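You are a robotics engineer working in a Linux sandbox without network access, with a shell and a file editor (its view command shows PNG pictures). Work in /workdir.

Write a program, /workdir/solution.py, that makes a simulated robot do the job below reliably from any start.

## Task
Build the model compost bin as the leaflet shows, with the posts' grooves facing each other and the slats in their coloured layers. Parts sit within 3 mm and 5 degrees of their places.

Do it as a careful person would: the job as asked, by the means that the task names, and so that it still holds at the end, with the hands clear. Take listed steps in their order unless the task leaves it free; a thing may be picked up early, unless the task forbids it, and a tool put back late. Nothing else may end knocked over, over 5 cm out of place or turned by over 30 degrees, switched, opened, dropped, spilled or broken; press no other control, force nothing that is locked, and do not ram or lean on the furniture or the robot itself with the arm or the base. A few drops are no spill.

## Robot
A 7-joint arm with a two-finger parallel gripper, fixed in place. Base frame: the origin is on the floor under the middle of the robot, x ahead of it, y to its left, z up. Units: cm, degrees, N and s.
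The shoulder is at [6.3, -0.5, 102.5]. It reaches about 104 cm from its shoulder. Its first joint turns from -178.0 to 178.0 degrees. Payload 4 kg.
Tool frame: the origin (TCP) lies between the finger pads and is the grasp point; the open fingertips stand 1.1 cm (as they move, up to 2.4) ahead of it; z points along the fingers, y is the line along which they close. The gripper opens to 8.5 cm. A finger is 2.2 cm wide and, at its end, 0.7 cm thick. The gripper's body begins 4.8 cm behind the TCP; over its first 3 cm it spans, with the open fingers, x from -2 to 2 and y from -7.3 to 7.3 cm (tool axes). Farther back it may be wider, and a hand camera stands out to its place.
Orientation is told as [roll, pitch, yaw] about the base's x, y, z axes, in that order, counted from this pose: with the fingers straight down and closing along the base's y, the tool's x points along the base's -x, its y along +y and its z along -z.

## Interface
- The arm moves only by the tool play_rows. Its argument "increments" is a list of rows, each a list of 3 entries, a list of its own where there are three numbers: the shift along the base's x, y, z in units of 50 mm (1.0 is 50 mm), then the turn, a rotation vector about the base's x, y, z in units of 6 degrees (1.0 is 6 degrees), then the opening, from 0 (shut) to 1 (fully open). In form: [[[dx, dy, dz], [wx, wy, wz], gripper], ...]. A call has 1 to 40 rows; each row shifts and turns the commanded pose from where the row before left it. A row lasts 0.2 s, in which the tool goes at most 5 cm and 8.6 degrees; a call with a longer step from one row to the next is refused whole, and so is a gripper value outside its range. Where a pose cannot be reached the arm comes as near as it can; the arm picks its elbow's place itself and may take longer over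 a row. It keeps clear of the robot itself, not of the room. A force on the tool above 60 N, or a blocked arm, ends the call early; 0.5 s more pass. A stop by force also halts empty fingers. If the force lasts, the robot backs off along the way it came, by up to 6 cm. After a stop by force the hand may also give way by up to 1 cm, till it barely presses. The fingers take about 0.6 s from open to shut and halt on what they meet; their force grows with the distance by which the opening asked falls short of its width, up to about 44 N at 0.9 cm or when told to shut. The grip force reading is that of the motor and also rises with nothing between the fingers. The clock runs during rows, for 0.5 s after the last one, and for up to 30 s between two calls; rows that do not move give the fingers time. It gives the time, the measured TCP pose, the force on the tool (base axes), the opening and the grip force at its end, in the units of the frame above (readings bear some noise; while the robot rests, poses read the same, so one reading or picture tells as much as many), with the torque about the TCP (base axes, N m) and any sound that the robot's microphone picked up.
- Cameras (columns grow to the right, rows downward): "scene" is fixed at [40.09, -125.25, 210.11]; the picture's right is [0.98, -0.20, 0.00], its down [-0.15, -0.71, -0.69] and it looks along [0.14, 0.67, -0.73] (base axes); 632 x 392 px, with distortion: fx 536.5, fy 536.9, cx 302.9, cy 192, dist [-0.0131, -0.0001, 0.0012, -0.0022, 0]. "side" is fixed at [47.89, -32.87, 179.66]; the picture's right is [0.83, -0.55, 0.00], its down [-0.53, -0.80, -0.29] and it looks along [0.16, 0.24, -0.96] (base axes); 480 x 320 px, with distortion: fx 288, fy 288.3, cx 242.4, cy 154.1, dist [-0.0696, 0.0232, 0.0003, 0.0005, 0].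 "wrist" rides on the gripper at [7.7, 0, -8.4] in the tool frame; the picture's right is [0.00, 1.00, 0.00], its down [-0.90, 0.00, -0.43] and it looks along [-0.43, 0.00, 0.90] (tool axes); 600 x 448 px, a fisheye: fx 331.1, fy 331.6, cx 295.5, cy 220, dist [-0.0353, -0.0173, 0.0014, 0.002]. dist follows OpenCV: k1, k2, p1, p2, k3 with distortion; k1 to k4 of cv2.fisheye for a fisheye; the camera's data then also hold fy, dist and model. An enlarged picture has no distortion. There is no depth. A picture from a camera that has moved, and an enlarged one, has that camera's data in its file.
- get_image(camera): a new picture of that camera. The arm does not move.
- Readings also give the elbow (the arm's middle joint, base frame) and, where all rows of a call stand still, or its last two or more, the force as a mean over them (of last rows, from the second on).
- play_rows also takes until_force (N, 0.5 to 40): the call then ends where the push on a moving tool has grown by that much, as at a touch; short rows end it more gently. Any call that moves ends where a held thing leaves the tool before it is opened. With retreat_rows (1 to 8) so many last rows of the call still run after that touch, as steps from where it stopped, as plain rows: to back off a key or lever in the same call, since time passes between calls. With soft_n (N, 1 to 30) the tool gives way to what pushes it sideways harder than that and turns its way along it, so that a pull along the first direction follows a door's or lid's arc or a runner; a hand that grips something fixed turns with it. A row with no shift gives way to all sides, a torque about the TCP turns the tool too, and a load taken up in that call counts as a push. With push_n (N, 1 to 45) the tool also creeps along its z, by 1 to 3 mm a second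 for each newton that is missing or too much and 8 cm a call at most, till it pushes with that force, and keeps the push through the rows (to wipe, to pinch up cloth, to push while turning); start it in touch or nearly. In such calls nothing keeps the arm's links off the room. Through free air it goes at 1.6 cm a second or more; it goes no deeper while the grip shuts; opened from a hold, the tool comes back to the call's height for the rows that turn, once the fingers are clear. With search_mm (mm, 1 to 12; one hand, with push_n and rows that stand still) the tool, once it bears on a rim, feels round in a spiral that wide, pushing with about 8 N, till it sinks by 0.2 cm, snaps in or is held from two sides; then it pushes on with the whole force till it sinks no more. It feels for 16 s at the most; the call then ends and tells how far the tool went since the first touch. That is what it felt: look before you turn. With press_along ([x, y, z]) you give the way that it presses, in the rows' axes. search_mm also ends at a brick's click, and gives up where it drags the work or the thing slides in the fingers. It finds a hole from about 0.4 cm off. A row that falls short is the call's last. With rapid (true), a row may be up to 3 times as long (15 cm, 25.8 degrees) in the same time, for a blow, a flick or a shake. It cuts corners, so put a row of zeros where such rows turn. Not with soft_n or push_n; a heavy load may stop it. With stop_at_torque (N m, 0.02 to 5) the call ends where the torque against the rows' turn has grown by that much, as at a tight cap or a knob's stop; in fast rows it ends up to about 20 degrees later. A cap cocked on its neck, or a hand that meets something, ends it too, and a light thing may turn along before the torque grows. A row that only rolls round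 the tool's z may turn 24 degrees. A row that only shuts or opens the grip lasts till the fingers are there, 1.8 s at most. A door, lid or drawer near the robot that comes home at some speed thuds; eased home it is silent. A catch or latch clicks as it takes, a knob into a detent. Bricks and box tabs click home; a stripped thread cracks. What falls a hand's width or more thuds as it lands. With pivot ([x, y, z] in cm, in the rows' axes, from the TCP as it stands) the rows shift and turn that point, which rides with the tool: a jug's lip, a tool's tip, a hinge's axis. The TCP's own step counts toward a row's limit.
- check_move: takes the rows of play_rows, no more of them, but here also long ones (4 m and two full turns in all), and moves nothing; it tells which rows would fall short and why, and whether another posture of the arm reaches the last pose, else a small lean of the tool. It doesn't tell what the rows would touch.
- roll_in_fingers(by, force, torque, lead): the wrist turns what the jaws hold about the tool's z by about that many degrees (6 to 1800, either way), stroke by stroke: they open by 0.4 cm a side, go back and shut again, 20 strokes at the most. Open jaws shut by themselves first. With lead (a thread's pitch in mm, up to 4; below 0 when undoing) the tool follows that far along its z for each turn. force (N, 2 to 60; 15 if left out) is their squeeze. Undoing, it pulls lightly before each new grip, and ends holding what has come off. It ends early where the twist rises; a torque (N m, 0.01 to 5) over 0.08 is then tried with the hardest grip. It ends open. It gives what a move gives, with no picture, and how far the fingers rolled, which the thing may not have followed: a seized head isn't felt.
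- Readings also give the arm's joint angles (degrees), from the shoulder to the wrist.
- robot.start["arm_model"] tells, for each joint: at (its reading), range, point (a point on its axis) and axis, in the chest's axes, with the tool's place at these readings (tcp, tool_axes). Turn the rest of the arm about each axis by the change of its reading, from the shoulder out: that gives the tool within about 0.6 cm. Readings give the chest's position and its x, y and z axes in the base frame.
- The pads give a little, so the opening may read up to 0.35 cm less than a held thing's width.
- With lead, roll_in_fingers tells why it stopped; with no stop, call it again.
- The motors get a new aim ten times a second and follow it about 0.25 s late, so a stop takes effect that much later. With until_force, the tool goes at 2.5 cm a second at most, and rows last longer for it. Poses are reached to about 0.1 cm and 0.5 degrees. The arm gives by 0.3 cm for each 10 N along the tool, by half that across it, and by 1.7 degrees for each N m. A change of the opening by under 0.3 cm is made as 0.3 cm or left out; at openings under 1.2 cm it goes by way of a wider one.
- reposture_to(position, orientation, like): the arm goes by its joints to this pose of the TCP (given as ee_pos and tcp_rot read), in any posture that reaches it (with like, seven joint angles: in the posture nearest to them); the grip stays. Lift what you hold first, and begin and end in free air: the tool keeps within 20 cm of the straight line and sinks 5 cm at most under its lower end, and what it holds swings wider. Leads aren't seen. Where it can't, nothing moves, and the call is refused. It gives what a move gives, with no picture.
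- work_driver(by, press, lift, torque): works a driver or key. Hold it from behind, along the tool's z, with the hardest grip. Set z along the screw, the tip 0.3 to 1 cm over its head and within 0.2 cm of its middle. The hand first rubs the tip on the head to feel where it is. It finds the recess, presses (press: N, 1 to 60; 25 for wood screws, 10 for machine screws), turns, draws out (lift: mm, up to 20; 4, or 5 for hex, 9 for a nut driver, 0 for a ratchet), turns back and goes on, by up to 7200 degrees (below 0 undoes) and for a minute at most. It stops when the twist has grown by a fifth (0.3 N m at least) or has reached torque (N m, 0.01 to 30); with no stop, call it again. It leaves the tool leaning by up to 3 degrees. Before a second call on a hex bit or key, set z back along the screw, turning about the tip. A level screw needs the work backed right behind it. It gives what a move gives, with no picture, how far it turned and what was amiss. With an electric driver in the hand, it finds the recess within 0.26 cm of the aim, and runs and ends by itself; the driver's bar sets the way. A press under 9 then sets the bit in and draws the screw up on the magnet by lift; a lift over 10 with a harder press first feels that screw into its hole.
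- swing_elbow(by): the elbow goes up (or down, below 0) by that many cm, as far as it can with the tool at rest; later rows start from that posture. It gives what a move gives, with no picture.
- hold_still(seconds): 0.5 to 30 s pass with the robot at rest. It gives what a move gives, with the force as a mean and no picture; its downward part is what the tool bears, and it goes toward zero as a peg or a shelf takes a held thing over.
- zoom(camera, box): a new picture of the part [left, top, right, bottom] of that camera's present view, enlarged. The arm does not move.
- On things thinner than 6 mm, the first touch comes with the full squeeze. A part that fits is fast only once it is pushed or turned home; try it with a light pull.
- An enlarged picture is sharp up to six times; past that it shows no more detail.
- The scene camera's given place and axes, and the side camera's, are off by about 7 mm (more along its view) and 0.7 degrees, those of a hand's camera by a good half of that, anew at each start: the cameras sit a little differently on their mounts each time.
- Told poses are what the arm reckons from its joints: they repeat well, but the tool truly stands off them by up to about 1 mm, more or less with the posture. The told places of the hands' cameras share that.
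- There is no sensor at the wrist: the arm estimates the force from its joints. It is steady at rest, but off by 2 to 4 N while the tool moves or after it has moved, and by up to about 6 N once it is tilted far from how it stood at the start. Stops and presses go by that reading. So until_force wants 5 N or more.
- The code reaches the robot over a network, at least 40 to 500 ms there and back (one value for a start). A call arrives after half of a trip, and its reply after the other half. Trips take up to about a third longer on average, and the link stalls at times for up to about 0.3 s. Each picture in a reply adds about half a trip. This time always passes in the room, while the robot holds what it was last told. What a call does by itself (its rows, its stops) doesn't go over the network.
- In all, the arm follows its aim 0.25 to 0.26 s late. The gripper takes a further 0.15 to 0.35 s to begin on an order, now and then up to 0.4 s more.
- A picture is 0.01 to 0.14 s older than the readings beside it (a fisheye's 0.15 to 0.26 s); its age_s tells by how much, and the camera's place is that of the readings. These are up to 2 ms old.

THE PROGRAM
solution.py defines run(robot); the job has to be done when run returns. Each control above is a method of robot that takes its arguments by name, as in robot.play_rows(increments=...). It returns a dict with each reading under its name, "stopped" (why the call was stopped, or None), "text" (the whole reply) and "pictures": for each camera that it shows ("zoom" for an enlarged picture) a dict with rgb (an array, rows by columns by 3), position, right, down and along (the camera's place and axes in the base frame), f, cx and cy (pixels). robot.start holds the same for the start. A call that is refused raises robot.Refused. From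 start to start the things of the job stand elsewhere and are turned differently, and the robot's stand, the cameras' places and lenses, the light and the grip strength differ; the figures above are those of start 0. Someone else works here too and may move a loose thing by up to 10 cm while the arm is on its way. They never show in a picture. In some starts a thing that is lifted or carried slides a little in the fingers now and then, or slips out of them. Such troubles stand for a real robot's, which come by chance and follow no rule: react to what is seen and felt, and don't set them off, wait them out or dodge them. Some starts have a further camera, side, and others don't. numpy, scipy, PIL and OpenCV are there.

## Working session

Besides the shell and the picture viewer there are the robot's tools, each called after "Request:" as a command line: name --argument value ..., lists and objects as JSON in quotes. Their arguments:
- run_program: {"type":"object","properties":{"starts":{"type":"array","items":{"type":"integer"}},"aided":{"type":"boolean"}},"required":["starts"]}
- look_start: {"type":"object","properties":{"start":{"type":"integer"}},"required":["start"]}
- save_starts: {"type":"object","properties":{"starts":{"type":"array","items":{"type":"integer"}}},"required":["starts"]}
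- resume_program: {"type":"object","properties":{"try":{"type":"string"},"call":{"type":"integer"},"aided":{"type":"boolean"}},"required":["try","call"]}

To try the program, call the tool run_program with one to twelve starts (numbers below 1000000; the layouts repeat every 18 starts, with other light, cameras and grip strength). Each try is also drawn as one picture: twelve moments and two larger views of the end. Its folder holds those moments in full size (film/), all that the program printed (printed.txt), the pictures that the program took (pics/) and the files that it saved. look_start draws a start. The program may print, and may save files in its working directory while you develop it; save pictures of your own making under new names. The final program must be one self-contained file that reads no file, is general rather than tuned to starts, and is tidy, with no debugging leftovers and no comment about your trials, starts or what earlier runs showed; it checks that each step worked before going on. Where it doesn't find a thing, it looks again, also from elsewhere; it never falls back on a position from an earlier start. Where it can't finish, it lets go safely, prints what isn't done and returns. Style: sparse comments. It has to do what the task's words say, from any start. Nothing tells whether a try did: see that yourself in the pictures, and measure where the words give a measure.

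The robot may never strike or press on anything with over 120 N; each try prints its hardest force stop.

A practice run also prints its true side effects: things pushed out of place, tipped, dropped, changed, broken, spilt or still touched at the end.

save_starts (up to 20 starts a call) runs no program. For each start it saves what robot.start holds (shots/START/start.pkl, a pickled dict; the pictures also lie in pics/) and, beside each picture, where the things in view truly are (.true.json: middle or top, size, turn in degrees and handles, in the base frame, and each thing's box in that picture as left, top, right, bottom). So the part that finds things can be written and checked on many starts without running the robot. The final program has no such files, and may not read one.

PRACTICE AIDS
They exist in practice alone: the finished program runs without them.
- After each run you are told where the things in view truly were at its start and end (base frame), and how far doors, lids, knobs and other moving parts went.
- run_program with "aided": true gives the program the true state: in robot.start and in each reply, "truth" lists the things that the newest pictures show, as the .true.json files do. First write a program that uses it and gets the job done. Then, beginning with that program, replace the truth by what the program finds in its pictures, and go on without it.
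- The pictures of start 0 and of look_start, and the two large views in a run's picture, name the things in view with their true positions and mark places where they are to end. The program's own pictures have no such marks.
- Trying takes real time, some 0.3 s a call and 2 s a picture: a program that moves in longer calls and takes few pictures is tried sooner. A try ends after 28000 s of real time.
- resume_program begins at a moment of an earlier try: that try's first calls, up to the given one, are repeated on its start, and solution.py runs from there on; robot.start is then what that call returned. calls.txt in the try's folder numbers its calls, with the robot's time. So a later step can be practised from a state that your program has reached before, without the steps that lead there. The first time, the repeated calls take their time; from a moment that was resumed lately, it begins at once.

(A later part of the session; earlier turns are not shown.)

```bash
cd /workdir && grep -n "grip .* slat\|    h \|lowered\|settled\|placed" runs/015_start2/log.txt | sed -n '/grip yellow/,$p' | cut -c1-170 | tail -42; echo; grep -h "    h " runs/015_start{1,14}/log.txt | sed -n 20,44p | cut -c1-150
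```

```text
296:  [075] grip yellow slat share 0.96 shot 115 [ 54.86 -18.38  88.25] 0.9 moved [-0.03  0.07  0.09  0.05  1.24  0.04]
297:   settled 3 0.040
298:    h 2.75 [ 0.02  0.07 -0.03 -0.14 -0.04  0.26] [ 0.9  0.1 -0.4] [-0.31, 0.39, 0.27]
299:    h 1.15 [-0.02  0.08 -0.   -0.14 -0.04  0.26] [ 0.3  0.4 -1.1] [-0.27, 0.11, 0.12]
300:    h -0.25 [ 0.1   0.1   0.32 -0.13 -0.64  0.26] [-1.3  0.1  4.5] [-0.09, -0.03, 0.0]
301:  lowered to 0.08 (0, 0)
303:  placed [-0.    0.02  0.08  0.05  0.03  0.16]
311:  [080] grip yellow slat share 0.97 shot 120 [72.79 -4.23 90.88] 90.7 moved [ 0.04 -0.01 -0.03 -0.09 -0.28  0.03]
312:   settled 0 0.047
313:    h 2.75 [-0.   -0.   -0.05  0.12  0.12  0.17] [-1.8  0.7  0.3] [-0.32, -0.02, 0.22]
314:    h 1.15 [-0.01  0.04 -0.07  0.12  0.12  0.17] [ 0.4  0.  -0.2] [-0.23, 0.23, 0.12]
315:    h -0.25 [ 0.07 -0.    0.18 -0.18  0.01  0.17] [-0.3 -0.3  3.2] [-0.12, 0.06, 0.1]
316:  lowered to -0.00 (0, 0)
318:  placed [-0.    0.    0.07  0.01  0.    0.13]
326:  [085] grip yellow slat share 0.97 shot 125 [59.02 -4.35 94.05] 0.9 moved [ 0.16  0.02 -0.19  0.02  1.63  0.07]
327:   settled 1 0.034
328:    h 2.75 [ 0.03 -0.    0.17  0.03 -0.63 -0.  ] [-0.3 -0.6  4.7] [-0.25, 0.01, 0.19]
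330:    h 1.15 [0. 0. 0. 0. 0. 0.] [-0.4 -0.2  2.9] [-0.09, 0.17, 0.19]
331:  lowered to 2.17 (0, 0)
336:  [088] grip yellow slat share 1.00 shot 128 [59.38 -4.34 93.32] 0.6 moved [ 0.01  0.03  0.7  -0.08 14.73 -0.09]
337:   settled 1 0.037
338:    h 2.75 [ 0.07  0.04 -0.04 -0.04 -0.37  0.09] [-0.1  1.6  1.1] [-0.36, 0.01, 0.19]
339:    h 1.15 [ 0.03  0.05 -0.07 -0.04 -0.37  0.09] [-0.4  0.6  0.3] [-0.16, 0.13, 0.11]
340:    h -0.25 [ 0.12  0.06  0.14 -0.05 -0.07  0.09] [-1.3  0.5  4. ] [-0.5, 0.1, 0.29]
341:  lowered to -0.03 (0, 0)
343:  placed [ 0.    0.03  0.07  0.   -0.01  0.13]
351:  [093] grip yellow slat share 0.97 shot 133 [44.64 -4.58 93.75] -88.8 moved [ 0.03  0.05 -0.02  0.14 -0.39  0.  ]
353:   settled 2 0.036
354:    h 2.75 [ 0.06 -0.01  0.04 -0.01  0.36  0.35] [-0.6  1.6  0. ] [-0.33, 0.1, 0.19]
355:    h 1.15 [ 0.02  0.    0.01 -0.01  0.36  0.35] [-1.1  2.   0.3] [-0.46, -0.08, 0.06]
356:    h -0.25 [ 0.04 -0.05  0.27  0.09  0.26  0.35] [-1.8  0.6  5.7] [-0.42, -0.13, 0.06]
357:  lowered to -0.03 (0, 0)
359:  placed [-0.   -0.    0.1   0.   -0.08  0.21]

    h 5.95 [-0.01 -0.03 -0.07  0.07  0.03 -0.22] [0.6 1.3 0.4] [-0.29, 0.05, 0.03]
    h 4.35 [ 0.02 -0.03 -0.12  0.07  0.03 -0.22] [ 0.3 -0.7  0.1] [-0.1, -0.12, 0.12]
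    h 2.75 [ 0.02  0.   -0.14  0.07  0.03 -0.22] [ 1.1  0.  -0.1] [-0.22, 0.07, 0.14]
    h 1.15 [-0.03 -0.01 -0.11  0.07  0.03 -0.22] [0.3 0.2 0.2] [-0.02, -0.26, 0.2]
    h -0.25 [-0.    0.01  0.24  0.07 -0.06 -0.25] [-1.  -0.3  6.5] [0.06, 0.09, 0.27]
    h 9.15 [-0.01 -0.01 -0.14  0.03  0.06 -0.12] [1.  2.4 2.4] [-0.32, 0.2, 0.18]
    h 7.55 [ 0.02  0.01 -0.16  0.03  0.06 -0.12] [-0.4 -0.8  0.9] [0.01, -0.05, 0.09]
    h 5.95 [ 0.06 -0.02 -0.19  0.03  0.06 -0.12] [ 0.  -0.3 -0.4] [0.11, -0.03, 0.1]
    h 4.35 [ 0.03  0.01 -0.2   0.03  0.06 -0.12] [ 0.4  0.6 -0.1] [-0.15, 0.02, 0.05]
    h 2.75 [ 0.03 -0.02 -0.26  0.03  0.06 -0.12] [-1.8  1.2  0.7] [-0.18, -0.26, 0.18]
    h 1.15 [ 0.02  0.01 -0.24  0.03  0.06 -0.12] [-1.1  0.4 -0.2] [-0.25, -0.28, 0.18]
    h -0.25 [ 0.06 -0.02  0.15  0.03 -0.04 -0.12] [-1.9  1.6  8.3] [-0.35, -0.01, -0.01]
    h 9.15 [-0.03 -0.1  -0.06  0.   -0.1  -0.05] [-0.9 -0.3  2.5] [0.22, -0.09, 0.08]
    h 7.55 [-0.03 -0.1  -0.06  0.   -0.1  -0.05] [0.  0.4 0.1] [-0.08, -0.06, 0.2]
    h 5.95 [-0.03 -0.12 -0.14  0.   -0.1  -0.05] [-0.9  0.4  1.3] [0.05, -0.2, 0.34]
    h 4.35 [-0.02 -0.13 -0.1   0.   -0.1  -0.05] [1.1 1.5 1. ] [-0.25, 0.16, 0.13]
    h 2.75 [-0.01 -0.12 -0.14  0.   -0.1  -0.05] [-0.3  0.7  0. ] [-0.26, -0.17, 0.1]
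    h 1.15 [ 0.01 -0.09 -0.18  0.   -0.1  -0.05] [-1.5  0.8  0.7] [-0.14, -0.27, 0.22]
    h -0.25 [ 0.02 -0.1   0.15  0.   -0.1  -0.05] [-1.8  2.4  6.4] [-0.41, -0.05, 0.19]
    h 5.95 [ 0.04  0.04 -0.    0.02  0.24  0.17] [-0.5  0.1  1. ] [0.04, -0.06, 0.3]
    h 4.35 [ 0.02  0.09 -0.04  0.02  0.24  0.17] [-1.  -0.4  1.3] [0.03, -0.06, 0.17]
    h 2.75 [ 0.01  0.01 -0.06  0.02  0.24  0.17] [-0.1  1.5  0.8] [-0.2, 0.02, 0.04]
    h 1.15 [ 0.06  0.04 -0.09  0.02  0.24  0.17] [-0.2  1.7  2.8] [-0.29, 0.07, -0.09]
    h -0.25 [ 0.07  0.02  0.25 -0.08  0.04  0.14] [-2.4  1.   6.1] [-0.19, -0.3, 0.15]
    h 5.95 [ 0.02  0.08 -0.03 -0.15  0.16 -0.01] [ 0.4  0.5 -0.2] [-0.03, 0.0, 0.24]
```

```bash
cd /workdir && ls && wc -l src/*.py
```

```text
ba.py
ba2.py
build.py
cal.pkl
col.py
data.py
devlib.py
dump.py
exp1.py
mont.py
montage.py
off.py
pics
runs
shots
sol.py
solution.py
src
src_v1
start0
summ.py
t1.py
t2.py
t3.py
t4.py
t_cal.py
t_cs.py
t_det.py
t_gr.py
t_lat.py
t_ortho.py
t_plan.py
t_st.py
t_th.py
t_tint.py
tints.pkl
view
vis0.py
  269 src/a_geom.py
  190 src/b_vision.py
  149 src/c_detect.py
  162 src/d_arm.py
  217 src/e_plan.py
  473 src/f_scene.py
  395 src/g_job.py
  181 src/z_dbg.py
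 2036 total
```

```bash
cd /workdir && cat src/a_geom.py src/b_vision.py
```

```text
"""Builds the model compost bin. Units: cm, degrees, N."""
import contextlib
import itertools
from collections import namedtuple

import cv2
import numpy as np
from scipy import ndimage, optimize, sparse
from scipy.sparse.csgraph import dijkstra
from scipy.spatial.transform import Rotation

norm, inv = np.linalg.norm, np.linalg.inv
UP = np.array([0.0, 0.0, 1.0])


# ---------------------------------------------------------------- geometry

def spin(vector):
    return cv2.Rodrigues(np.radians(np.array(vector, float)))[0]


def rx(angle):
    return spin([angle, 0, 0])


def ry(angle):
    return spin([0, angle, 0])


def rz(angle):
    return spin([0, 0, angle])


def pose(place=(0, 0, 0), axes=np.eye(3)):
    T = np.eye(4)
    T[:3, :3], T[:3, 3] = axes, place
    return T


def turned(axes):
    return pose(axes=axes)


def shifted(T, by):
    return pose(by) @ T


def raised(T, by):
    return shifted(T, by * UP)


def carry(T, points):
    return np.asarray(points, float) @ T[:3, :3].T + T[:3, 3]


def nudged(T, step):
    return T @ pose(step[:3], spin(step[3:]))


def difference(A, B):
    """Shift and rotation vector that lead from pose A to pose B, in the base's axes."""
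    return B[:3, 3] - A[:3, 3], Rotation.from_matrix(B[:3, :3] @ A[:3, :3].T).as_rotvec(degrees=True)


def nearest(poses, T):
    return min(poses, key=lambda S: norm(difference(S, T)[1]))


def between(A, B, share):
    shift, turn = difference(A, B)
    return pose(A[:3, 3] + share * shift, spin(share * turn) @ A[:3, :3])


def bearing(v):
    return np.degrees(np.arctan2(v[..., 1], v[..., 0]))


def slant(v):
    return np.degrees(np.arctan2(np.hypot(v[..., 0], v[..., 1]), v[..., 2]))


def unit(v):
    return v / norm(v, axis=-1, keepdims=True)


def block(x, y, z):
    low, high = np.array([x, y, z], float).T
    return pose((low + high) / 2), (high - low) / 2, False


def rod(radius, z):
    return pose([0, 0, (z[0] + z[1]) / 2]), np.array([radius, radius, (z[1] - z[0]) / 2]), True


def placed(T, solids, grow=0.0):
    return [(T @ S, half + grow, is_round) for S, half, is_round in solids]


class Solids:
    """A set of boxes and cylinders."""

    def __init__(self, solids):
        self.solids = list(solids)
        frames = np.array([s[0] for s in solids])
        self.axes, self.centre = frames[:, :3, :3], frames[:, None, :3, 3]
        self.half = np.array([s[1] for s in solids])[:, None]
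        self.round = np.array([s[2] for s in solids])

    def plus(self, solids):
        return Solids(self.solids + solids)

    def distances(self, points, which=slice(None)):
        q = np.abs((points - self.centre[which]) @ self.axes[which])
        r = self.round[which]
        q[r, :, 0] = np.hypot(q[r, :, 0], q[r, :, 1])
        q -= self.half[which]
        q[r, :, 1] = -np.inf
        return norm(np.maximum(q, 0), axis=2) + np.minimum(q.max(2), 0)

    def gap(self, points, enough=3.0):
        """Least distance of the points from the solids, up to `enough`."""
        extent = (np.abs(self.axes) * self.half).sum(2) + enough
        centre = self.centre[:, 0]
        points = points[points[:, 2] < (centre + extent)[:, 2].max()]
        if not len(points):
            return enough
        near = ((centre - extent < points.max(0)) & (centre + extent > points.min(0))).all(1)
        return min(enough, self.distances(points, near).min()) if near.any() else enough

    def hit(self, origins, ways):
        """How far along each way, in its own lengths, the first solid lies."""
        origins, ways = np.broadcast_arrays(origins, ways)
        if len(ways) > 3000:
            return np.concatenate([self.hit(origins[k:k + 3000], ways[k:k + 3000]) for k in range(0, len(ways), 3000)])
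        o, d = (origins - self.centre) @ self.axes, ways @ self.axes + 1e-12
        first, second = (-self.half - o) / d, (self.half - o) / d
        enter, leave = np.minimum(first, second), np.maximum(first, second)
        r = self.round
        a, b = (d[r, :, :2] ** 2).sum(2), (d[r, :, :2] * o[r, :, :2]).sum(2)
        root = b * b - a * ((o[r, :, :2] ** 2).sum(2) - self.half[r, :, 0] ** 2)
        root = np.where(root > 0, np.sqrt(np.abs(root)), -1.0)
        enter[r, :, 0], leave[r, :, 0] = (-b - root) / a, (-b + root) / a
        enter = np.maximum(enter.max(2), 0)
        return np.where(enter < leave.min(2), enter, np.inf).min(0)

    def hide(self, eye, points):
        return self.hit(eye, points - eye) < 1


def strokes(corners, piece, closed=True):
    """Short line segments along a polygon, leaving out its corners."""
    corners = np.array(corners, float)
    out = []
    for a, b in list(zip(corners, np.roll(corners, -1, 0)))[:None if closed else -1]:
        length = norm(b - a)
        rim = min(0.15, 0.12 * piece / length + 0.03 / length)
        p = a + np.linspace(rim, 1 - rim, max(1, round(length / piece)) + 1)[:, None] * (b - a)
        out.append(np.stack([p[:-1], p[1:]], 1))
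    return np.concatenate(out)


def rectangle(a, b, z, x=0.0, y=0.0):
    return [[x + a, y + b, z], [x - a, y + b, z], [x - a, y - b, z], [x + a, y - b, z]]


def ring(radius, z, n=24):
    a = np.arange(n + 1) * 2 * np.pi / n
    radius *= 1 + (np.pi / n) ** 2 / 3
    p = np.stack([radius * np.cos(a), radius * np.sin(a), np.full(n + 1, z)], 1)
    return np.stack([p[:-1], p[1:]], 1)


def prism(outline, z0, z1, piece):
    xy = np.array(outline, float)[:, :2]
    ends = [strokes(np.c_[xy, np.full(len(xy), z)], piece) for z in (z0, z1)]
    return ends + [strokes([[*p, z0], [*p, z1]], 2 * piece, False) for p in xy]


def skin(solids, spacing):
    """Points on the surfaces of solids."""
    out = []
    for S, half, is_round in solids:
        ticks = [np.linspace(-h, h, int(np.ceil(2 * h / spacing)) + 1) for h in half]
        if is_round:
            p = np.concatenate([ring(half[0], z, max(6, int(7 * half[0] / spacing)))[:, 0] for z in ticks[2]])
        else:
            p = np.array(list(itertools.product(*ticks)))
            p = p[(np.abs(p) > half - 1e-6).any(1)]
        out.append(carry(S, p))
    return np.concatenate(out)


def patches(solid, count=450):
    """Points on a solid, and their normals scaled by the area that each stands for."""
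    S, half, is_round = solid
    cells = np.maximum(2, np.round(half * np.sqrt(count / 2 / (half @ np.roll(half, 1))))).astype(int)
    ticks = [((np.arange(n) + 0.5) / n * 2 - 1) * h for n, h in zip(cells, half)]
    points, normals = [], []
    for axis, side in itertools.product(range(3), (-1, 1)):
        p = np.array(list(itertools.product(*[[side * half[k]] if k == axis else ticks[k] for k in range(3)])))
        normal = np.tile(side * np.eye(3)[axis], (len(p), 1))
        if is_round:
            p[:, :2] *= (np.abs(p[:, :2]).max(1) / (norm(p[:, :2], axis=1) + 1e-9))[:, None]
            normal = np.pi / 4 * (normal if axis == 2 else unit(p * [1, 1, 0]))
        points.append(carry(S, p))
        normals.append(normal * 4 * half.prod() / half[axis] / len(p))
    return np.concatenate(points), np.concatenate(normals)


class Shape:
    def __init__(self, solids, lines, core=None):
        self.solids, self.lines = solids, np.concatenate(lines)
        self.core = Solids(placed(np.eye(4), core or solids, -0.012))
        self.skin = skin(solids, 0.8)
        self.middle = (self.skin.min(0) + self.skin.max(0)) / 2
        self.points, self.normals = patches(solids[0])

    def facets(self, T, eye):
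        """Surface points in pose T, and the area that each shows to an eye."""
        points = carry(T, self.points)
        return points, np.maximum(0, (self.normals @ T[:3, :3].T * unit(eye - points)).sum(1))

    def edges(self, eye):
        """The edge segments that an eye (in the shape's frame) sees."""
        lines = [self.lines]
        for S, (radius, _, h), is_round in self.solids:
            if is_round and norm(eye[:2]) > radius:
                for side in (1, -1):
                    a = np.arctan2(eye[1], eye[0]) + side * np.arccos(radius / norm(eye[:2]))
                    p = S[:3, 3] + [radius * np.cos(a), radius * np.sin(a), 0]
                    lines.append(strokes([p - h * UP, p + h * UP], 0.6, False))
        lines = np.concatenate(lines)
        return lines[~self.core.hide(eye, lines.mean(1))]


# ---------------------------------------------------------------- the kit

TABLE = 74.0
BASE_H, SOCKET_DEPTH, SLOT_DEPTH, PITCH = 2.2, 1.5, 1.0, 7.0
POST_H, TUBE_H, SLAT_H, LID_H, COLLAR_H, BOARD_H = 11.1, 14.5, 3.2, 0.8, 2.0, 1.4
DIAL_R, DIAL_H, STEM_R, STEM_L, REST_TILT, BEVEL = 1.8, 1.2, 0.22, 7.0, 14.0, 0.15
COLOURS = ('brown', 'green', 'yellow')
CORNERS = [(-1, -1), (1, -1), (1, 1), (-1, 1)]
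POST_SECTION = [(1.2, 1.2), (0.35, 1.2), (0.35, 0.6), (-0.35, 0.6), (-0.35, 1.2), (-1.2, 1.2), (-1.2, -1.2),
                (1.2, -1.2), (1.2, -0.35), (0.6, -0.35), (0.6, 0.35), (1.2, 0.35)]

SHAPES = {
    'base': Shape([block((-10, 10), (-10, 10), (-BASE_H, 0))],
                  [strokes(rectangle(10, 10, 0), 2.0), ring(1.15, 0, 12)]
                  + [strokes(rectangle(1.25, 1.25, 0, PITCH * a, PITCH * b), 0.8) for a, b in CORNERS]),
    'post': Shape([block((-1.2, 1.2), (-1.2, 1.2), (0, POST_H))], prism(POST_SECTION, 0, POST_H, 0.45)),
    'tube': Shape([rod(1.1, (0, TUBE_H))], [ring(1.1, 0), ring(1.1, TUBE_H), ring(0.55, TUBE_H, 12)]),
    'slat': Shape([block((-6.35, 6.35), (-0.3, 0.3), (0, SLAT_H))],
                  [strokes([[-6.3, y, z], [6.3, y, z]], 1.2, False) for y in (-0.3, 0.3) for z in (BEVEL, SLAT_H - BEVEL)]
                  + [strokes([[x, y, 0.2], [x, y, SLAT_H - 0.2]], 1.0, False) for x in (-6.33, 6.33) for y in (-0.3, 0.3)]
                  + [strokes([[x, -0.26, z], [x, 0.26, z]], 0.13, False) for x in (-6.33, 6.33) for z in (0.1, SLAT_H - 0.1)],
                  [block((-6.33, 6.33), (-0.3, 0.3), (BEVEL, SLAT_H - BEVEL))]),
    'lid': Shape([block((-8.7, 8.7), (-8.7, 8.7), (0, LID_H)), rod(2.2, (LID_H, LID_H + COLLAR_H))],
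                 [strokes(rectangle(8.7, 8.7, z), 1.2) for z in (0, LID_H)]
                 + [ring(2.2, LID_H + 0.02), ring(2.2, LID_H + COLLAR_H), ring(1.2, LID_H + COLLAR_H)]),
    'thermometer': Shape([rod(DIAL_R, (0, DIAL_H)), rod(STEM_R, (0.6 - STEM_L, 0))],
                         [ring(DIAL_R, 0), ring(DIAL_R, DIAL_H)]),
    'holder': Shape([rod(1.1, (0, 7.0))], [ring(1.1, 0.02), ring(1.1, 7.0), ring(0.32, 7.0, 8)]),
    'socket': Shape([block((-1, 1), (-1, 1), (-1, -0.5))], [strokes(rectangle(1.25, 1.25, 0), 0.35)]),
    'hole': Shape([block((-0.5, 0.5), (-0.5, 0.5), (-1, -0.5))], [ring(1.15, 0)]),
    'slot': Shape([block((-6, 6), (-0.2, 0.2), (-1, -0.5))], [strokes(rectangle(6.4, 0.35, 0), 0.4)]),
}
SHAPES['rack'] = SHAPES['tray'] = Shape([block((-14.9, 14.9), (-15.2, 15.2), (-BOARD_H, 0))],
                                        [strokes(rectangle(14.9, 15.2, 0), 2.0)])


# ---------------------------------------------------------------- pictures and model fitting

class View:
    """One picture with its camera; `mount` corrects the told place of the camera."""

    def __init__(self, picture, mount, hand=(), white=None):
        self.rgb = picture['rgb']
        self.image = self.rgb.astype(np.float32)
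        u, _, vt = np.linalg.svd(np.stack([picture[k] for k in ('right', 'down', 'along')], 1))
        self.told = pose(picture['position'], u @ vt)
        self.focal = np.array([picture['f'], picture.get('fy', picture['f'])])
        self.centre = np.array([picture['cx'], picture['cy']])
        self.fisheye = picture['dist'] if picture.get('model') == 'fisheye' else None
        self.size = np.array(self.rgb.shape[1::-1])
        self.hand, self.white, self.tensor = list(hand), white, (None, None)
        self.remount(mount)

    def remount(self, mount):
        T = nudged(self.told, mount)
        self.axes, self.eye, self.plans = T[:3, :3], T[:3, 3], {}
        return self

    def project(self, points):
        q = (points - self.eye) @ self.axes
        if self.fisheye is None:
            return q[..., :2] / np.maximum(q[..., 2:], 1e-3) * self.focal + self.centre
        h = np.hypot(q[..., 0], q[..., 1]) + 1e-9
        t = np.minimum(np.arctan2(h, q[..., 2]), 1.5)
        t = t * np.polyval([*self.fisheye[::-1], 1], t * t)
        return q[..., :2] * (t / h)[..., None] * self.focal + self.centre

    def covers(self, uv, rim=3):
        inside = ((uv > rim) & (uv < self.size - 1 - rim)).all(-1)
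        return inside if self.fisheye is None else inside & (norm((uv - self.centre) / self.focal, axis=-1) < 0.97)

    def scale(self, points):
        return self.focal[0] / norm(points - self.eye, axis=-1)

    def sample(self, image, uv):
        flat = uv.reshape(-1, uv.shape[-2], 2).astype(np.float32)
        out = cv2.remap(image, flat, None, cv2.INTER_LINEAR, borderMode=cv2.BORDER_REPLICATE)
        return out.reshape(uv.shape[:-1] + image.shape[2:])

    def gradients(self, blur):
        """Colour structure tensor, scaled so that a step of one level gives one."""
        blur = max(1.0, round(2 * blur) / 2)
        if blur != self.tensor[0]:
            smooth = cv2.GaussianBlur(self.image, (0, 0), blur)
            gx, gy = (cv2.Sobel(smooth, cv2.CV_32F, *d, scale=blur * 2.5 / 8) for d in ((1, 0), (0, 1)))
            self.tensor = blur, np.stack([(gx * gx).mean(2), (gx * gy).mean(2), (gy * gy).mean(2)], 2)
        return self.tensor[1]

    def visible(self, shape, T, others):
        lines = shape.edges(carry(inv(T), self.eye))
        world = carry(T, lines)
        uv = self.project(world)
        keep = self.covers(uv).all(1) & (norm(uv[:, 1] - uv[:, 0], axis=1) > 1.5)
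        return lines[keep & ~Solids(self.hand + list(others)).hide(self.eye, world.reshape(-1, 3)).reshape(-1, 2).any(1)]

    def match(self, lines, reach):
        """For each segment the picture edge near it: point, normal, contrast and weight."""
        uv = self.project(lines)
        along, middle = uv[:, 1] - uv[:, 0], uv.mean(1)
        normal = unit(along)[:, ::-1] * [1, -1]
        step = np.maximum(0.6, reach * self.scale(lines.mean(1)) / 8)
        ticks = np.arange(-14, 15)
        grid = (uv[:, 0, None, None] + along[:, None, None] * np.linspace(0.05, 0.95, 9)[:, None, None]
                + (normal * step[:, None])[:, None, None] * ticks[:, None])
        profile = self.sample(self.image, grid).mean(1)
        slope = norm(ndimage.gaussian_filter1d(profile, 1.5, axis=1, order=1), axis=2) * 2.2
        peak = (slope[:, 1:-1] >= slope[:, :-2]) & (slope[:, 1:-1] > slope[:, 2:])
        merit = peak * np.sqrt(slope[:, 1:-1]) * np.maximum(0, 1 - (ticks[1:-1] / 10) ** 2)
        i, k = np.arange(len(lines)), merit.argmax(1) + 1
        a, b, c = slope[i, k - 1], slope[i, k], slope[i, k + 1]
        offset = (ticks[k] + 0.5 * (a - c) / np.minimum(a - 2 * b + c, -1e-6)) * step
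        contrast = np.where(merit.max(1) > 0, b, 0)
        apart = middle[:, None] - middle[None]
        crowded = ((np.abs(normal @ normal.T) > 0.95) & (np.abs((apart * normal[:, None]).sum(2)) < 4)
                   & (np.abs((apart * unit(along)[:, None]).sum(2)) < 0.45 * norm(along, axis=1)[:, None])
                   & (norm(lines.mean(1)[:, None] - lines.mean(1), axis=2) > 0.25)).any(1)
        weight = np.clip((contrast - 2) / 6, 0, 1) * np.where(crowded, 0.2, 1.0)
        return middle + normal * np.where(contrast > 0, offset, 0)[:, None], normal, contrast, weight

    def misfit(self, lines, matches):
        """Distances (cm) of segments from the edges that they were matched to."""
        point, normal = matches[:2]
        return ((self.project(lines).mean(1) - point) * normal).sum(1) / self.scale(lines.mean(1))


def descend(residual, x, sigma, weight, noise, rounds=4):
    """Robust least squares with a prior of the given spread around zero; spread 0 fixes a value."""
    free = np.flatnonzero(sigma)
    x = np.array(x, float)
    for _ in range(rounds):
        r = residual(x)
        J = np.stack([(residual(x + 1e-3 * np.eye(len(x))[k]) - r) / 1e-3 for k in free], 1)
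        w = weight / (1 + (r / noise) ** 2) / (2 * noise) ** 2
        x[free] -= np.linalg.solve(J.T @ (J * w[:, None]) + np.diag(sigma[free] ** -2.0),
                                   J.T @ (w * r) + x[free] * sigma[free] ** -2.0)
    return x


def fit(views, shape, T, sigma, others=(), reach=0.3, frame=None):
    """Pose of a shape by its edges, and the share of its edges that the pictures confirm.

    `sigma` is the spread of the guess T along and about the axes of `frame`."""
    frame = pose(carry(T, shape.middle)) if frame is None else frame
    rest, x, sigma = inv(frame) @ T, np.zeros(6), np.array(sigma, float)
    finest = 2.5 / max(v.scale(frame[:3, 3]) for v in views)
    for window in [max(finest, reach / 2 ** k) for k in range(5)]:
        T = nudged(frame, x) @ rest
        seen = [(v, lines) for v in views for lines in [v.visible(shape, T, others)] if len(lines)]
        if sum(len(lines) for _, lines in seen) < 8:
            return T, 0.0
        matches = [v.match(carry(T, lines), window) for v, lines in seen]

        def residual(y):
            S = nudged(frame, y) @ rest
            return np.concatenate([v.misfit(carry(S, lines), m) for (v, lines), m in zip(seen, matches)])

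        x = descend(residual, x, sigma, np.concatenate([m[3] for m in matches]), window / 4)
    contrast = np.concatenate([m[2] for m in matches])
    close = np.abs(residual(x)) < np.concatenate([0.025 + 0.6 / v.scale(carry(T, l.mean(1))) for v, l in seen])
    return nudged(frame, x) @ rest, float(np.mean(close & (contrast > 3.5)))


def scan(views, shape, guesses, span, step, others=(), keep=3, plane=np.eye(3)[:2]):
    """The best few poses among the guesses, each shifted over a grid in a plane, judged by edges."""
    ticks = np.arange(-round(span / step), round(span / step) + 1) * step
    shifts = np.array(list(itertools.product(ticks, ticks))) @ plane
    found = []
    for T in guesses:
        total, count = np.zeros(len(shifts)), 10
        for v in views:
            lines = carry(T, v.visible(shape, T, others))
            if not len(lines):
                continue
            lines = lines[::1 + len(lines) // 90]
            uv, middle = v.project(lines), lines.mean(1)
            ny, nx = (unit(uv[:, 1] - uv[:, 0]) * [-1, 1]).T
            tensor = v.sample(v.gradients(0.6 * step * v.scale(middle[0])), v.project(middle + shifts[:, None]))
            across = (tensor * np.stack([nx * nx, 2 * nx * ny, ny * ny], 1)).sum(2)
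            energy = tensor[..., 0] + tensor[..., 2]
            total += ((2 * across - energy) / (energy + 60) * (energy / (energy + 1000) + 1) / 2).sum(1)
            count += len(lines)
        found.append((total.max() / count, shifted(T, shifts[total.argmax()])))
    return [T for _, T in sorted(found, key=lambda f: -f[0])[:keep]]


def fit_held(views, shape, T, sigma, pads):
    """Pose of a held part: as it was taken, unless a slide along the pads fits clearly better."""
    firm = fit(views, shape, T, sigma * [0.3, 1, 0.2, 1, 0.1, 1], (), 0.15, pads)
    if firm[1] > 0.95:
        return firm
    guesses = [pads @ turned(ry(a)) @ inv(pads) @ T for a in np.arange(-18, 18.1, 1.5)]
    guesses = [T] + [S for span in (0.5, 1.4) for S in scan(views, shape, guesses, span, span / 16, (), 3, pads[:3, [0, 2]].T)]

    def merit(found):
        return found[1] - 0.01 * norm(np.r_[difference(np.eye(4), inv(pads) @ found[0] @ inv(T) @ pads)] / sigma * [1, 0, 1, 0, 1, 0]) ** 2

    slid = max((fit(views, shape, S, sigma, (), 0.15, pads) for S in guesses), key=merit)
    log('     tight %.2f loose %.2f' % (firm[1], slid[1]), np.r_[difference(np.eye(4), inv(pads) @ slid[0] @ inv(T) @ pads)])  #DBG
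    return slid if merit(slid) > firm[1] + 0.05 else firm


def calibrate(views, base, mount, others=()):
    """Error of the camera's mount and pose of the base, from pictures of the base."""
    shape = SHAPES['base']
    flat = [2, 2, 1, 0.2, 0.2, 5]
    seen = []
    for v in views:
        guesses = [raised(base, h) @ turned(rz(a)) for a in range(-4, 5, 2) for h in (-2, -1, 0, 1, 2)]
        guesses = scan([v.remount(mount)], shape, guesses, 2.0, 0.15, others)
        T, share = max((fit([v], shape, S, [1, 1, 2, 2, 2, 3], others) for S in guesses), key=lambda f: f[1])
        if share > 0.6:
            lines = v.visible(shape, T, others)
            seen.append((v, lines, v.match(carry(T, lines), 0.1)))
    if len(seen) < 4:
        return None

    def residual(x):
        T = nudged(base, x[6:])
        return np.concatenate([v.remount(x[:6]).misfit(carry(T, lines), m) for v, lines, m in seen])

    x = np.r_[mount, np.zeros(6)]
    for noise in (1.0, 0.3, 0.1, 0.04):
        x = descend(residual, x, np.array([1.0] * 6 + flat), np.concatenate([m[3] for *_, m in seen]), noise)
    return x[:6], nudged(base, x[6:]), float(np.median(np.abs(residual(x))))
```

```bash
cd /workdir && cat src/c_detect.py src/d_arm.py
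```

```text
# ---------------------------------------------------------------- finding things by colour

CELL = 0.2
GROUND = np.stack(np.meshgrid(np.arange(24, 96, CELL), np.arange(-80, 64, CELL), [0.0], indexing='ij'), -1)[:, :, 0]
# Ranges, with their softness, of redness, blueness and brightness.
MATERIALS = {
    'base': ((-0.06, 0.14, 0.06), (-0.14, 0.18, 0.08), (0.26, 0.62, 0.08)),
    'steel': ((-0.05, 0.17, 0.06), (-0.14, 0.18, 0.08), (0.3, 2, 0.1)),
    'wood': ((0.12, 0.26, 0.05), (-0.55, -0.16, 0.08), (0.5, 2, 0.1)),
    'post': ((0.25, 0.58, 0.04), (-1.5, -0.25, 0.1), (0.16, 2, 0.1)),
    'lid': ((-3, -0.27, 0.1), (-0.62, 0.1, 0.1), (-1, 2, 0.1)),
    'brown': ((0.27, 0.78, 0.08), (-4, 1, 0.1), (-1, 0.38, 0.08)),
    'green': ((-0.78, -0.08, 0.1), (-4, -0.55, 0.1), (-1, 2, 0.1)),
    'yellow': ((0.17, 0.37, 0.06), (-4, -0.75, 0.15), (0.2, 2, 0.08)),
}
ALIKE = {'post': ('post', 'yellow', 'brown'), 'yellow': ('yellow', 'post'), 'brown': ('brown', 'post', 'tube'),
         'tube': ('tube', 'brown'), 'green': ('green',), 'lid': ('lid', 'green'), 'steel': ('base', 'tube', 'post') + COLOURS}


def band(x, low, high, soft):
    return np.clip((x - low) / soft + 0.5, 0, 1) * np.clip((high - x) / soft + 0.5, 0, 1)


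def table_white(views):
    samples = []
    for v in views:
        uv = v.project(GROUND[60:300:4, 50:620:4] + TABLE * UP)
        samples.append(v.sample(v.image, uv)[v.covers(uv)])
    table = np.concatenate(samples)
    level = table.min(1)
    return np.median(table[(level >= np.percentile(level, 70)) & (level <= np.percentile(level, 92))], 0)


def tint(view, material):
    """How well each pixel matches a material, judged against the white of the table."""
    grain = float(np.clip(view.focal[0] / 500, 1, 2.5))
    r, g, b = cv2.split((cv2.GaussianBlur(view.image, (0, 0), 0.7 * grain) + 2) / (view.white + 2))
    red, blue = np.log(r / g) + 0.1 * g, np.log(b / g)
    if material == 'tube':
        return band(r - g, -0.04, 0.05, 0.02) * band(g - b, -1, 0.11, 0.03) * band(g, -1, 0.29, 0.06)
    reds, blues, greens = MATERIALS[material]
    match = band(red, *reds) * band(blue, *blues) * band(g, *greens)
    if material != 'steel':
        return match
    busy = np.hypot(cv2.Sobel(g, -1, 1, 0), cv2.Sobel(g, -1, 0, 1)) * grain
    return cv2.blur(cv2.erode(match, np.ones((3, 3))) * np.clip(busy / 0.3 - 0.3, 0, 1), (int(7 * grain),) * 2).clip(0, 1)


def colour_share(views, material, shape, T, others):
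    """The share of a shape's visible surface that has the material's colour."""
    matching, total = 0.0, 0.5
    for v in views:
        points, area = shape.facets(T, v.eye)
        uv = v.project(points)
        area = area * (v.covers(uv) & ~Solids(v.hand + list(others)).hide(v.eye, points))
        matching, total = matching + area @ v.sample(tint(v, material), uv), total + area.sum()
    return matching / total


def unobstructed(view, z, solids):
    """The coarse cells of a plane in whose direction the picture shows none of the solids."""
    points = GROUND[1::3, 1::3] + z * UP
    free = view.covers(view.project(points), 8)
    free[free] = ~Solids(solids).hide(view.eye, view.eye + 1.5 * (points[free] - view.eye))
    return cv2.erode(free.astype(np.float32), np.ones((3, 3)))


def plan_view(views, material, heights, known=()):
    """Map of a material over the table: where the pictures agree on it at the given heights."""
    total = weight = 1e-4
    for v in views:
        match = np.sqrt(tint(v, material))
        for z in heights:
            if z not in v.plans:
                points = GROUND[1::3, 1::3] + z * UP
                sharpness = np.minimum(v.scale(points) / 6, 2.0) ** 3
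                v.plans[z] = v.project(points).astype(np.float32), (unobstructed(v, z, v.hand) * sharpness).astype(np.float32)
            uv, w = v.plans[z]
            uv, w = (cv2.resize(a, GROUND.shape[1::-1]) for a in (uv, w * unobstructed(v, z, known) if known else w))
            total, weight = total + w * v.sample(match, uv), weight + w
    return ((total / (weight + 0.05)) ** 2).astype(np.float32)


def peaks(plan, half, yaws, count, least=0.2, contrast=0.8):
    """Places and turns at which a rectangle of the given half size stands out in a map."""
    n = int((np.hypot(*half) + 1) / CELL) + 2
    offsets = np.stack(np.meshgrid(*[np.arange(-n, n + 1) * CELL] * 2, indexing='ij'), -1)
    score, turn = np.full(plan.shape, -1.0), np.zeros(plan.shape)
    for yaw in yaws:
        out = (np.abs(offsets @ rz(yaw)[:2, :2]) - half).max(-1)
        inside, around = band(out, -99, 0, CELL), band(out, 0, 1, CELL)
        match = cv2.filter2D(plan, -1, inside / inside.sum() - contrast * around / around.sum())
        score, turn = np.maximum(score, match), np.where(match > score, yaw, turn)
    found = []
    while len(found) < count and score.max() > least:
        at = np.unravel_index(score.argmax(), score.shape)
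        T = pose(GROUND[at], rz(turn[at]))
        found.append((T, float(score[at])))
        score[(np.abs(carry(inv(T), GROUND)[..., :2]) < 2 * np.array(half) + 0.6).all(-1)] = -1
    return found


def covered(view, solids):
    """The pixels of an enlarged picture that show one of the solids."""
    uv = np.stack(np.meshgrid(*[np.arange(2.5, n, 6) for n in view.size]), -1)
    rays = np.dstack([(uv - view.centre) / view.focal, np.ones(uv.shape[:2])]) @ view.axes.T
    hit = np.isfinite(Solids(solids).hit(view.eye, rays.reshape(-1, 3))).reshape(uv.shape[:2])
    return cv2.resize(hit.astype(np.float32), view.rgb.shape[1::-1])


def evidence(view, material, alike, screens):
    """For each pixel, how much it speaks for or against a thing of the material that is not yet known."""
    vote = tint(view, material) - 0.45
    vote = np.where(covered(view, view.hand + screens) > 0.2, np.maximum(vote, 0), vote) * (covered(view, view.hand + alike) < 0.2)
    vote[[0, -1]] = vote[:, [0, -1]] = 0
    return cv2.GaussianBlur(vote, (0, 0), 2.0)


def lump(views, votes, centre, world):
    """Middle and axes (shortest first) of the largest piece of free space near a centre that all pictures vote for."""
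    ticks = np.arange(-11, 11.1, 0.4)
    grid = np.stack(np.meshgrid(ticks, ticks, np.arange(0.2, 20, 0.4), indexing='ij'), -1) + [*centre[:2], TABLE]
    opinions = np.array([v.sample(vote, v.project(grid)) for v, vote in zip(views, votes)])
    full = (np.maximum(opinions, 0) + 2 * np.minimum(opinions, 0)).sum(0) > 0.7
    full[full] = world.distances(grid[full]).min(0) > 0
    pieces, count = ndimage.label(full, np.ones((3, 3, 3)))
    points = grid[pieces == np.bincount(pieces.ravel())[1:].argmax() + 1] if count else []
    if len(points) < 20:
        return None
    return points.mean(0), np.linalg.eigh(np.cov(points.T))[1].T


def cover_best(views, votes, shape, T, floor):
    """The pose near T in which the shape's outlines hold the most votes, and their sum."""
    frame = pose(carry(T, shape.middle))
    rest = inv(frame) @ T

    def loss(x):
        S, total = nudged(frame, x) @ rest, 0.0
        for v, vote in zip(views, votes):
            points, area = shape.facets(S, v.eye)
            total -= (area * np.clip((points[:, 2] - floor) / 0.3 + 0.5, 0, 1)) @ v.sample(vote, v.project(points))
        return total

    best = optimize.minimize(loss, np.zeros(6), method='Nelder-Mead', options=dict(
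        initial_simplex=np.r_[np.zeros((1, 6)), np.diag([0.8, 0.8, -0.8, 12, 12, 12])], xatol=0.1, fatol=0.02, maxfev=450))
    return nudged(frame, best.x) @ rest, -best.fun


# ---------------------------------------------------------------- the arm

SHOULDER = np.array([6.0, 0.0, 102.48])
UPPER_ARM, FOREARM, HAND_LENGTH, FULL_OPENING = 42.07, 31.44, 30.95, 8.5
FINGERS_DOWN = np.diag([-1.0, 1.0, -1.0])


class Trouble(Exception):
    """A step did not go as planned."""


def attitude(heading, lean=0.0):
    """Tool axes with the camera's side towards `heading` and the fingers leaning that way."""
    return rz(heading + 180) @ FINGERS_DOWN @ ry(lean)


def joints_for(T):
    """Joint angles with the elbow straight above the arm; NaN for poses out of range."""
    def corner(a, b, opposite):
        return np.degrees(np.arccos(np.clip((a * a + b * b - opposite ** 2) / (2 * a * b), -1, 1)))

    w = T[..., :3, 3] - HAND_LENGTH * T[..., :3, 2] - SHOULDER
    d, outward = norm(w, axis=-1), unit(w * [1, 1, 0])
    j2, j4 = slant(w) - corner(d, UPPER_ARM, FOREARM), 180 - corner(UPPER_ARM, FOREARM, d)
    pitch = np.radians(j2 + j4)[..., None]
    fore, across = np.sin(pitch) * outward + np.cos(pitch) * UP, np.cross(UP, outward)
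    M = np.stack([np.cross(across, fore), across, fore], -2) @ T[..., :3, :3] * [-1, -1, 1]
    j5, j6, j7 = -bearing(M[..., 2]), slant(M[..., 2]), -bearing(M[..., 2, :] * [-1, 1, 0])
    valid = (36 < d) & (d < 73) & (w[..., 0] > 10) & (np.abs(j5) < 90) & (15 < j6) & (j6 < 113) & (np.abs(j7) < 168)
    return np.where(valid[..., None], np.stack([bearing(w), j2, 0 * d, j4, j5, j6, j7], -1), np.nan)


def tool_for(q):
    fore = rz(q[0]) @ ry(q[1] + q[3])
    R = fore @ rz(-q[4]) @ ry(q[5]) @ rz(180 - q[6])
    return pose(SHOULDER + UPPER_ARM * (rz(q[0]) @ ry(q[1]))[:, 2] + FOREARM * fore[:, 2] + HAND_LENGTH * R[:, 2], R)


def strain(T):
    """Cost of poses near the ends of the arm's range, infinite beyond them."""
    elbow, wrist, roll = np.moveaxis(joints_for(T)[..., [3, 5, 6]], -1, 0)
    excess = (32 - elbow) / 14, (np.abs(roll) - 140) / 25, (wrist - 100) / 10, (35 - wrist) / 15
    return np.where(np.isnan(elbow), np.inf, (np.maximum(0, excess) ** 2).sum(0))


def fingertip(width):
    return np.sqrt(5.715 ** 2 - (width / 2 - 0.55) ** 2) - 3.29


def link(a, b, radius, half_x):
    a, b = np.array([0, *a]), np.array([0, *b])
    return pose((a + b) / 2, rx(bearing((b - a)[1:]))), np.array([half_x, norm(b - a) / 2 + 0.6 * radius, radius]), False


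def hand_solids(width):
    y, z, k = width / 2, fingertip(width), width / FULL_OPENING
    knuckle = (5.6 + 1.0 * k, -6.5 - 2.0 * k)
    finger = [block((-1.1, 1.1), (y, y + 0.75), (z - 1.3, z)), block((-1.1, 1.1), (y, y + 1.4), (z - 4.0, z - 1.3)),
              link((y + 0.8, z - 4.7), (y + 2.5, z - 5.1), 0.75, 1.4), link((y + 2.5, z - 5.1), knuckle, 0.75, 1.35),
              link((1.3, -8.4), (y + 0.7, z - 5.3), 0.6, 1.95), link((3.0, -9.0), knuckle, 0.75, 1.35)]
    body = [block((-2, 2), (-2.3, 2.3), (-7.8, -4.8)), block((-3.1, 3.1), (-4.2, 4.2), (-10.2, -7.8)),
            block((-5.35, -3), (-1.65, 1.65), (-12.1, -8.4)), rod(3.75, (-14.2, -10.2)), rod(4.7, (-31, -14.2)),
            block((3.3, 7.7), (-4.5, 4.5), (-16.3, -14.2))]
    return finger + placed(turned(rz(180)), finger) + body


CAMERA_BOX = (pose([8.2, 0, -9.95], ry(-25.5)), np.array([1.3, 1.6, 1.3]), False)
HAND_SKINS = {}


def hand_skin(width):
    key = round(width, 1)
    if key not in HAND_SKINS:
        solids = hand_solids(key) + [CAMERA_BOX]
        HAND_SKINS[key] = np.concatenate([skin([s], 0.7 if s[0][2, 3] > -7.5 else 1.5) for s in solids])
    return HAND_SKINS[key]


class Arm:
    """Moves the tool; `aim` is the commanded pose and `tool` the measured one."""

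    def __init__(self, robot):
        self.robot = robot
        self.opening, self.loaded = FULL_OPENING, False
        self.read(robot.start)
        self.aim = self.tool

    def read(self, reply):
        R = Rotation.from_euler('xyz', reply['tcp_rot'], degrees=True).as_matrix()
        self.tool = pose(reply['ee_pos'], R @ FINGERS_DOWN)
        self.width, self.force = reply['grip_width'], np.array(reply['force'])
        self.joints, self.stopped = np.array(reply['joint angles']), reply['stopped']
        self.reply = reply  #DBG

    def check_hold(self):
        if self.loaded and (self.width < 0.1 or 'left the tool' in (self.stopped or '')):
            self.aim = self.tool
            raise Trouble('a part slipped out of the fingers')

    def follow(self, path, pace=4.0, **options):
        """Goes through the poses at `pace` cm a row; returns False if something stopped it."""
        rows, grip = [], self.opening / FULL_OPENING
        for A, B in zip([self.aim] + path, path + path[-1:] * 2):
            shift, turn = difference(A, B)
            n = int(max(norm(shift) / pace, norm(turn) / np.clip(3 * pace, 3.6, 8))) + 1
            rows += [[(shift / n / 5).tolist(), (turn / n / 6).tolist(), grip]] * n
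        rows.append([[0, 0, 0], [0, 0, 0], grip])
        for k in range(0, len(rows), 40):
            self.read(self.robot.play_rows(increments=rows[k:k + 40], **options))
            note_reply(self.reply)  #DBG
            self.check_hold()
            if self.stopped:
                self.aim = self.tool
                return False
        self.aim = path[-1]
        return True

    def move(self, *path, pace=4.0):
        """A move through free air."""
        for _ in range(3):
            if not self.follow(list(path), pace):
                raise Trouble('the arm was stopped: %s' % self.stopped)
            shift, turn = difference(self.aim, self.tool)
            if norm(shift) < 0.16 and norm(turn) < 0.8:
                return
            log('   off', shift, turn, self.joints)  #DBG
            self.aim, path = self.tool, path[-1:]
        if norm(shift) > 0.5 or norm(turn) > 2:
            raise Trouble('the arm fell short of its goal')

    def settle(self, goal, points, tolerance):
        """Moves end a little off, by chance: steps aside and back till the points are over their marks."""
        wanted = carry(goal, points)
        for k in range(20):
            miss, limit = (carry(self.tool, points) - wanted) * [1, 1, 0], tolerance * (1 + k / 15)
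            if norm(miss, axis=1).max() < limit:
                break
            if norm(miss - miss.mean(0), axis=1).max() > 0.7 * limit:
                aim = pose(self.aim[:3, 3], rz(0.3 * difference(self.tool, goal)[1][2]) @ self.aim[:3, :3])
                aside = pose(aim[:3, 3], rz((2.4 + k % 3 * 0.4) * (-1) ** k) @ aim[:3, :3])
            else:
                aim = shifted(self.aim, -0.4 * miss.mean(0))
                aside = shifted(aim, rz(137 * k) @ [0.5, 0, 0])
            if not self.follow([aside, aside, aim]):
                raise Trouble('the arm was stopped: %s' % self.stopped)
        log('   settled', k, '%.3f' % norm(miss, axis=1).max())  #DBG

    def set_opening(self, opening):
        self.opening, self.loaded = float(np.clip(opening, 0, FULL_OPENING)), False
        self.follow([self.aim] * 2)

    def raise_elbow(self):
        if abs(self.joints[2]) > 28:
            log('   elbow', self.joints)  #DBG
            self.read(self.robot.swing_elbow(by=30))

    def reposture(self, T):
        angles = Rotation.from_matrix(T[:3, :3] @ FINGERS_DOWN).as_euler('xyz', degrees=True)
        self.read(self.robot.reposture_to(position=T[:3, 3].tolist(), orientation=angles.tolist(), like=joints_for(T).tolist()))
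        self.aim = self.tool
```

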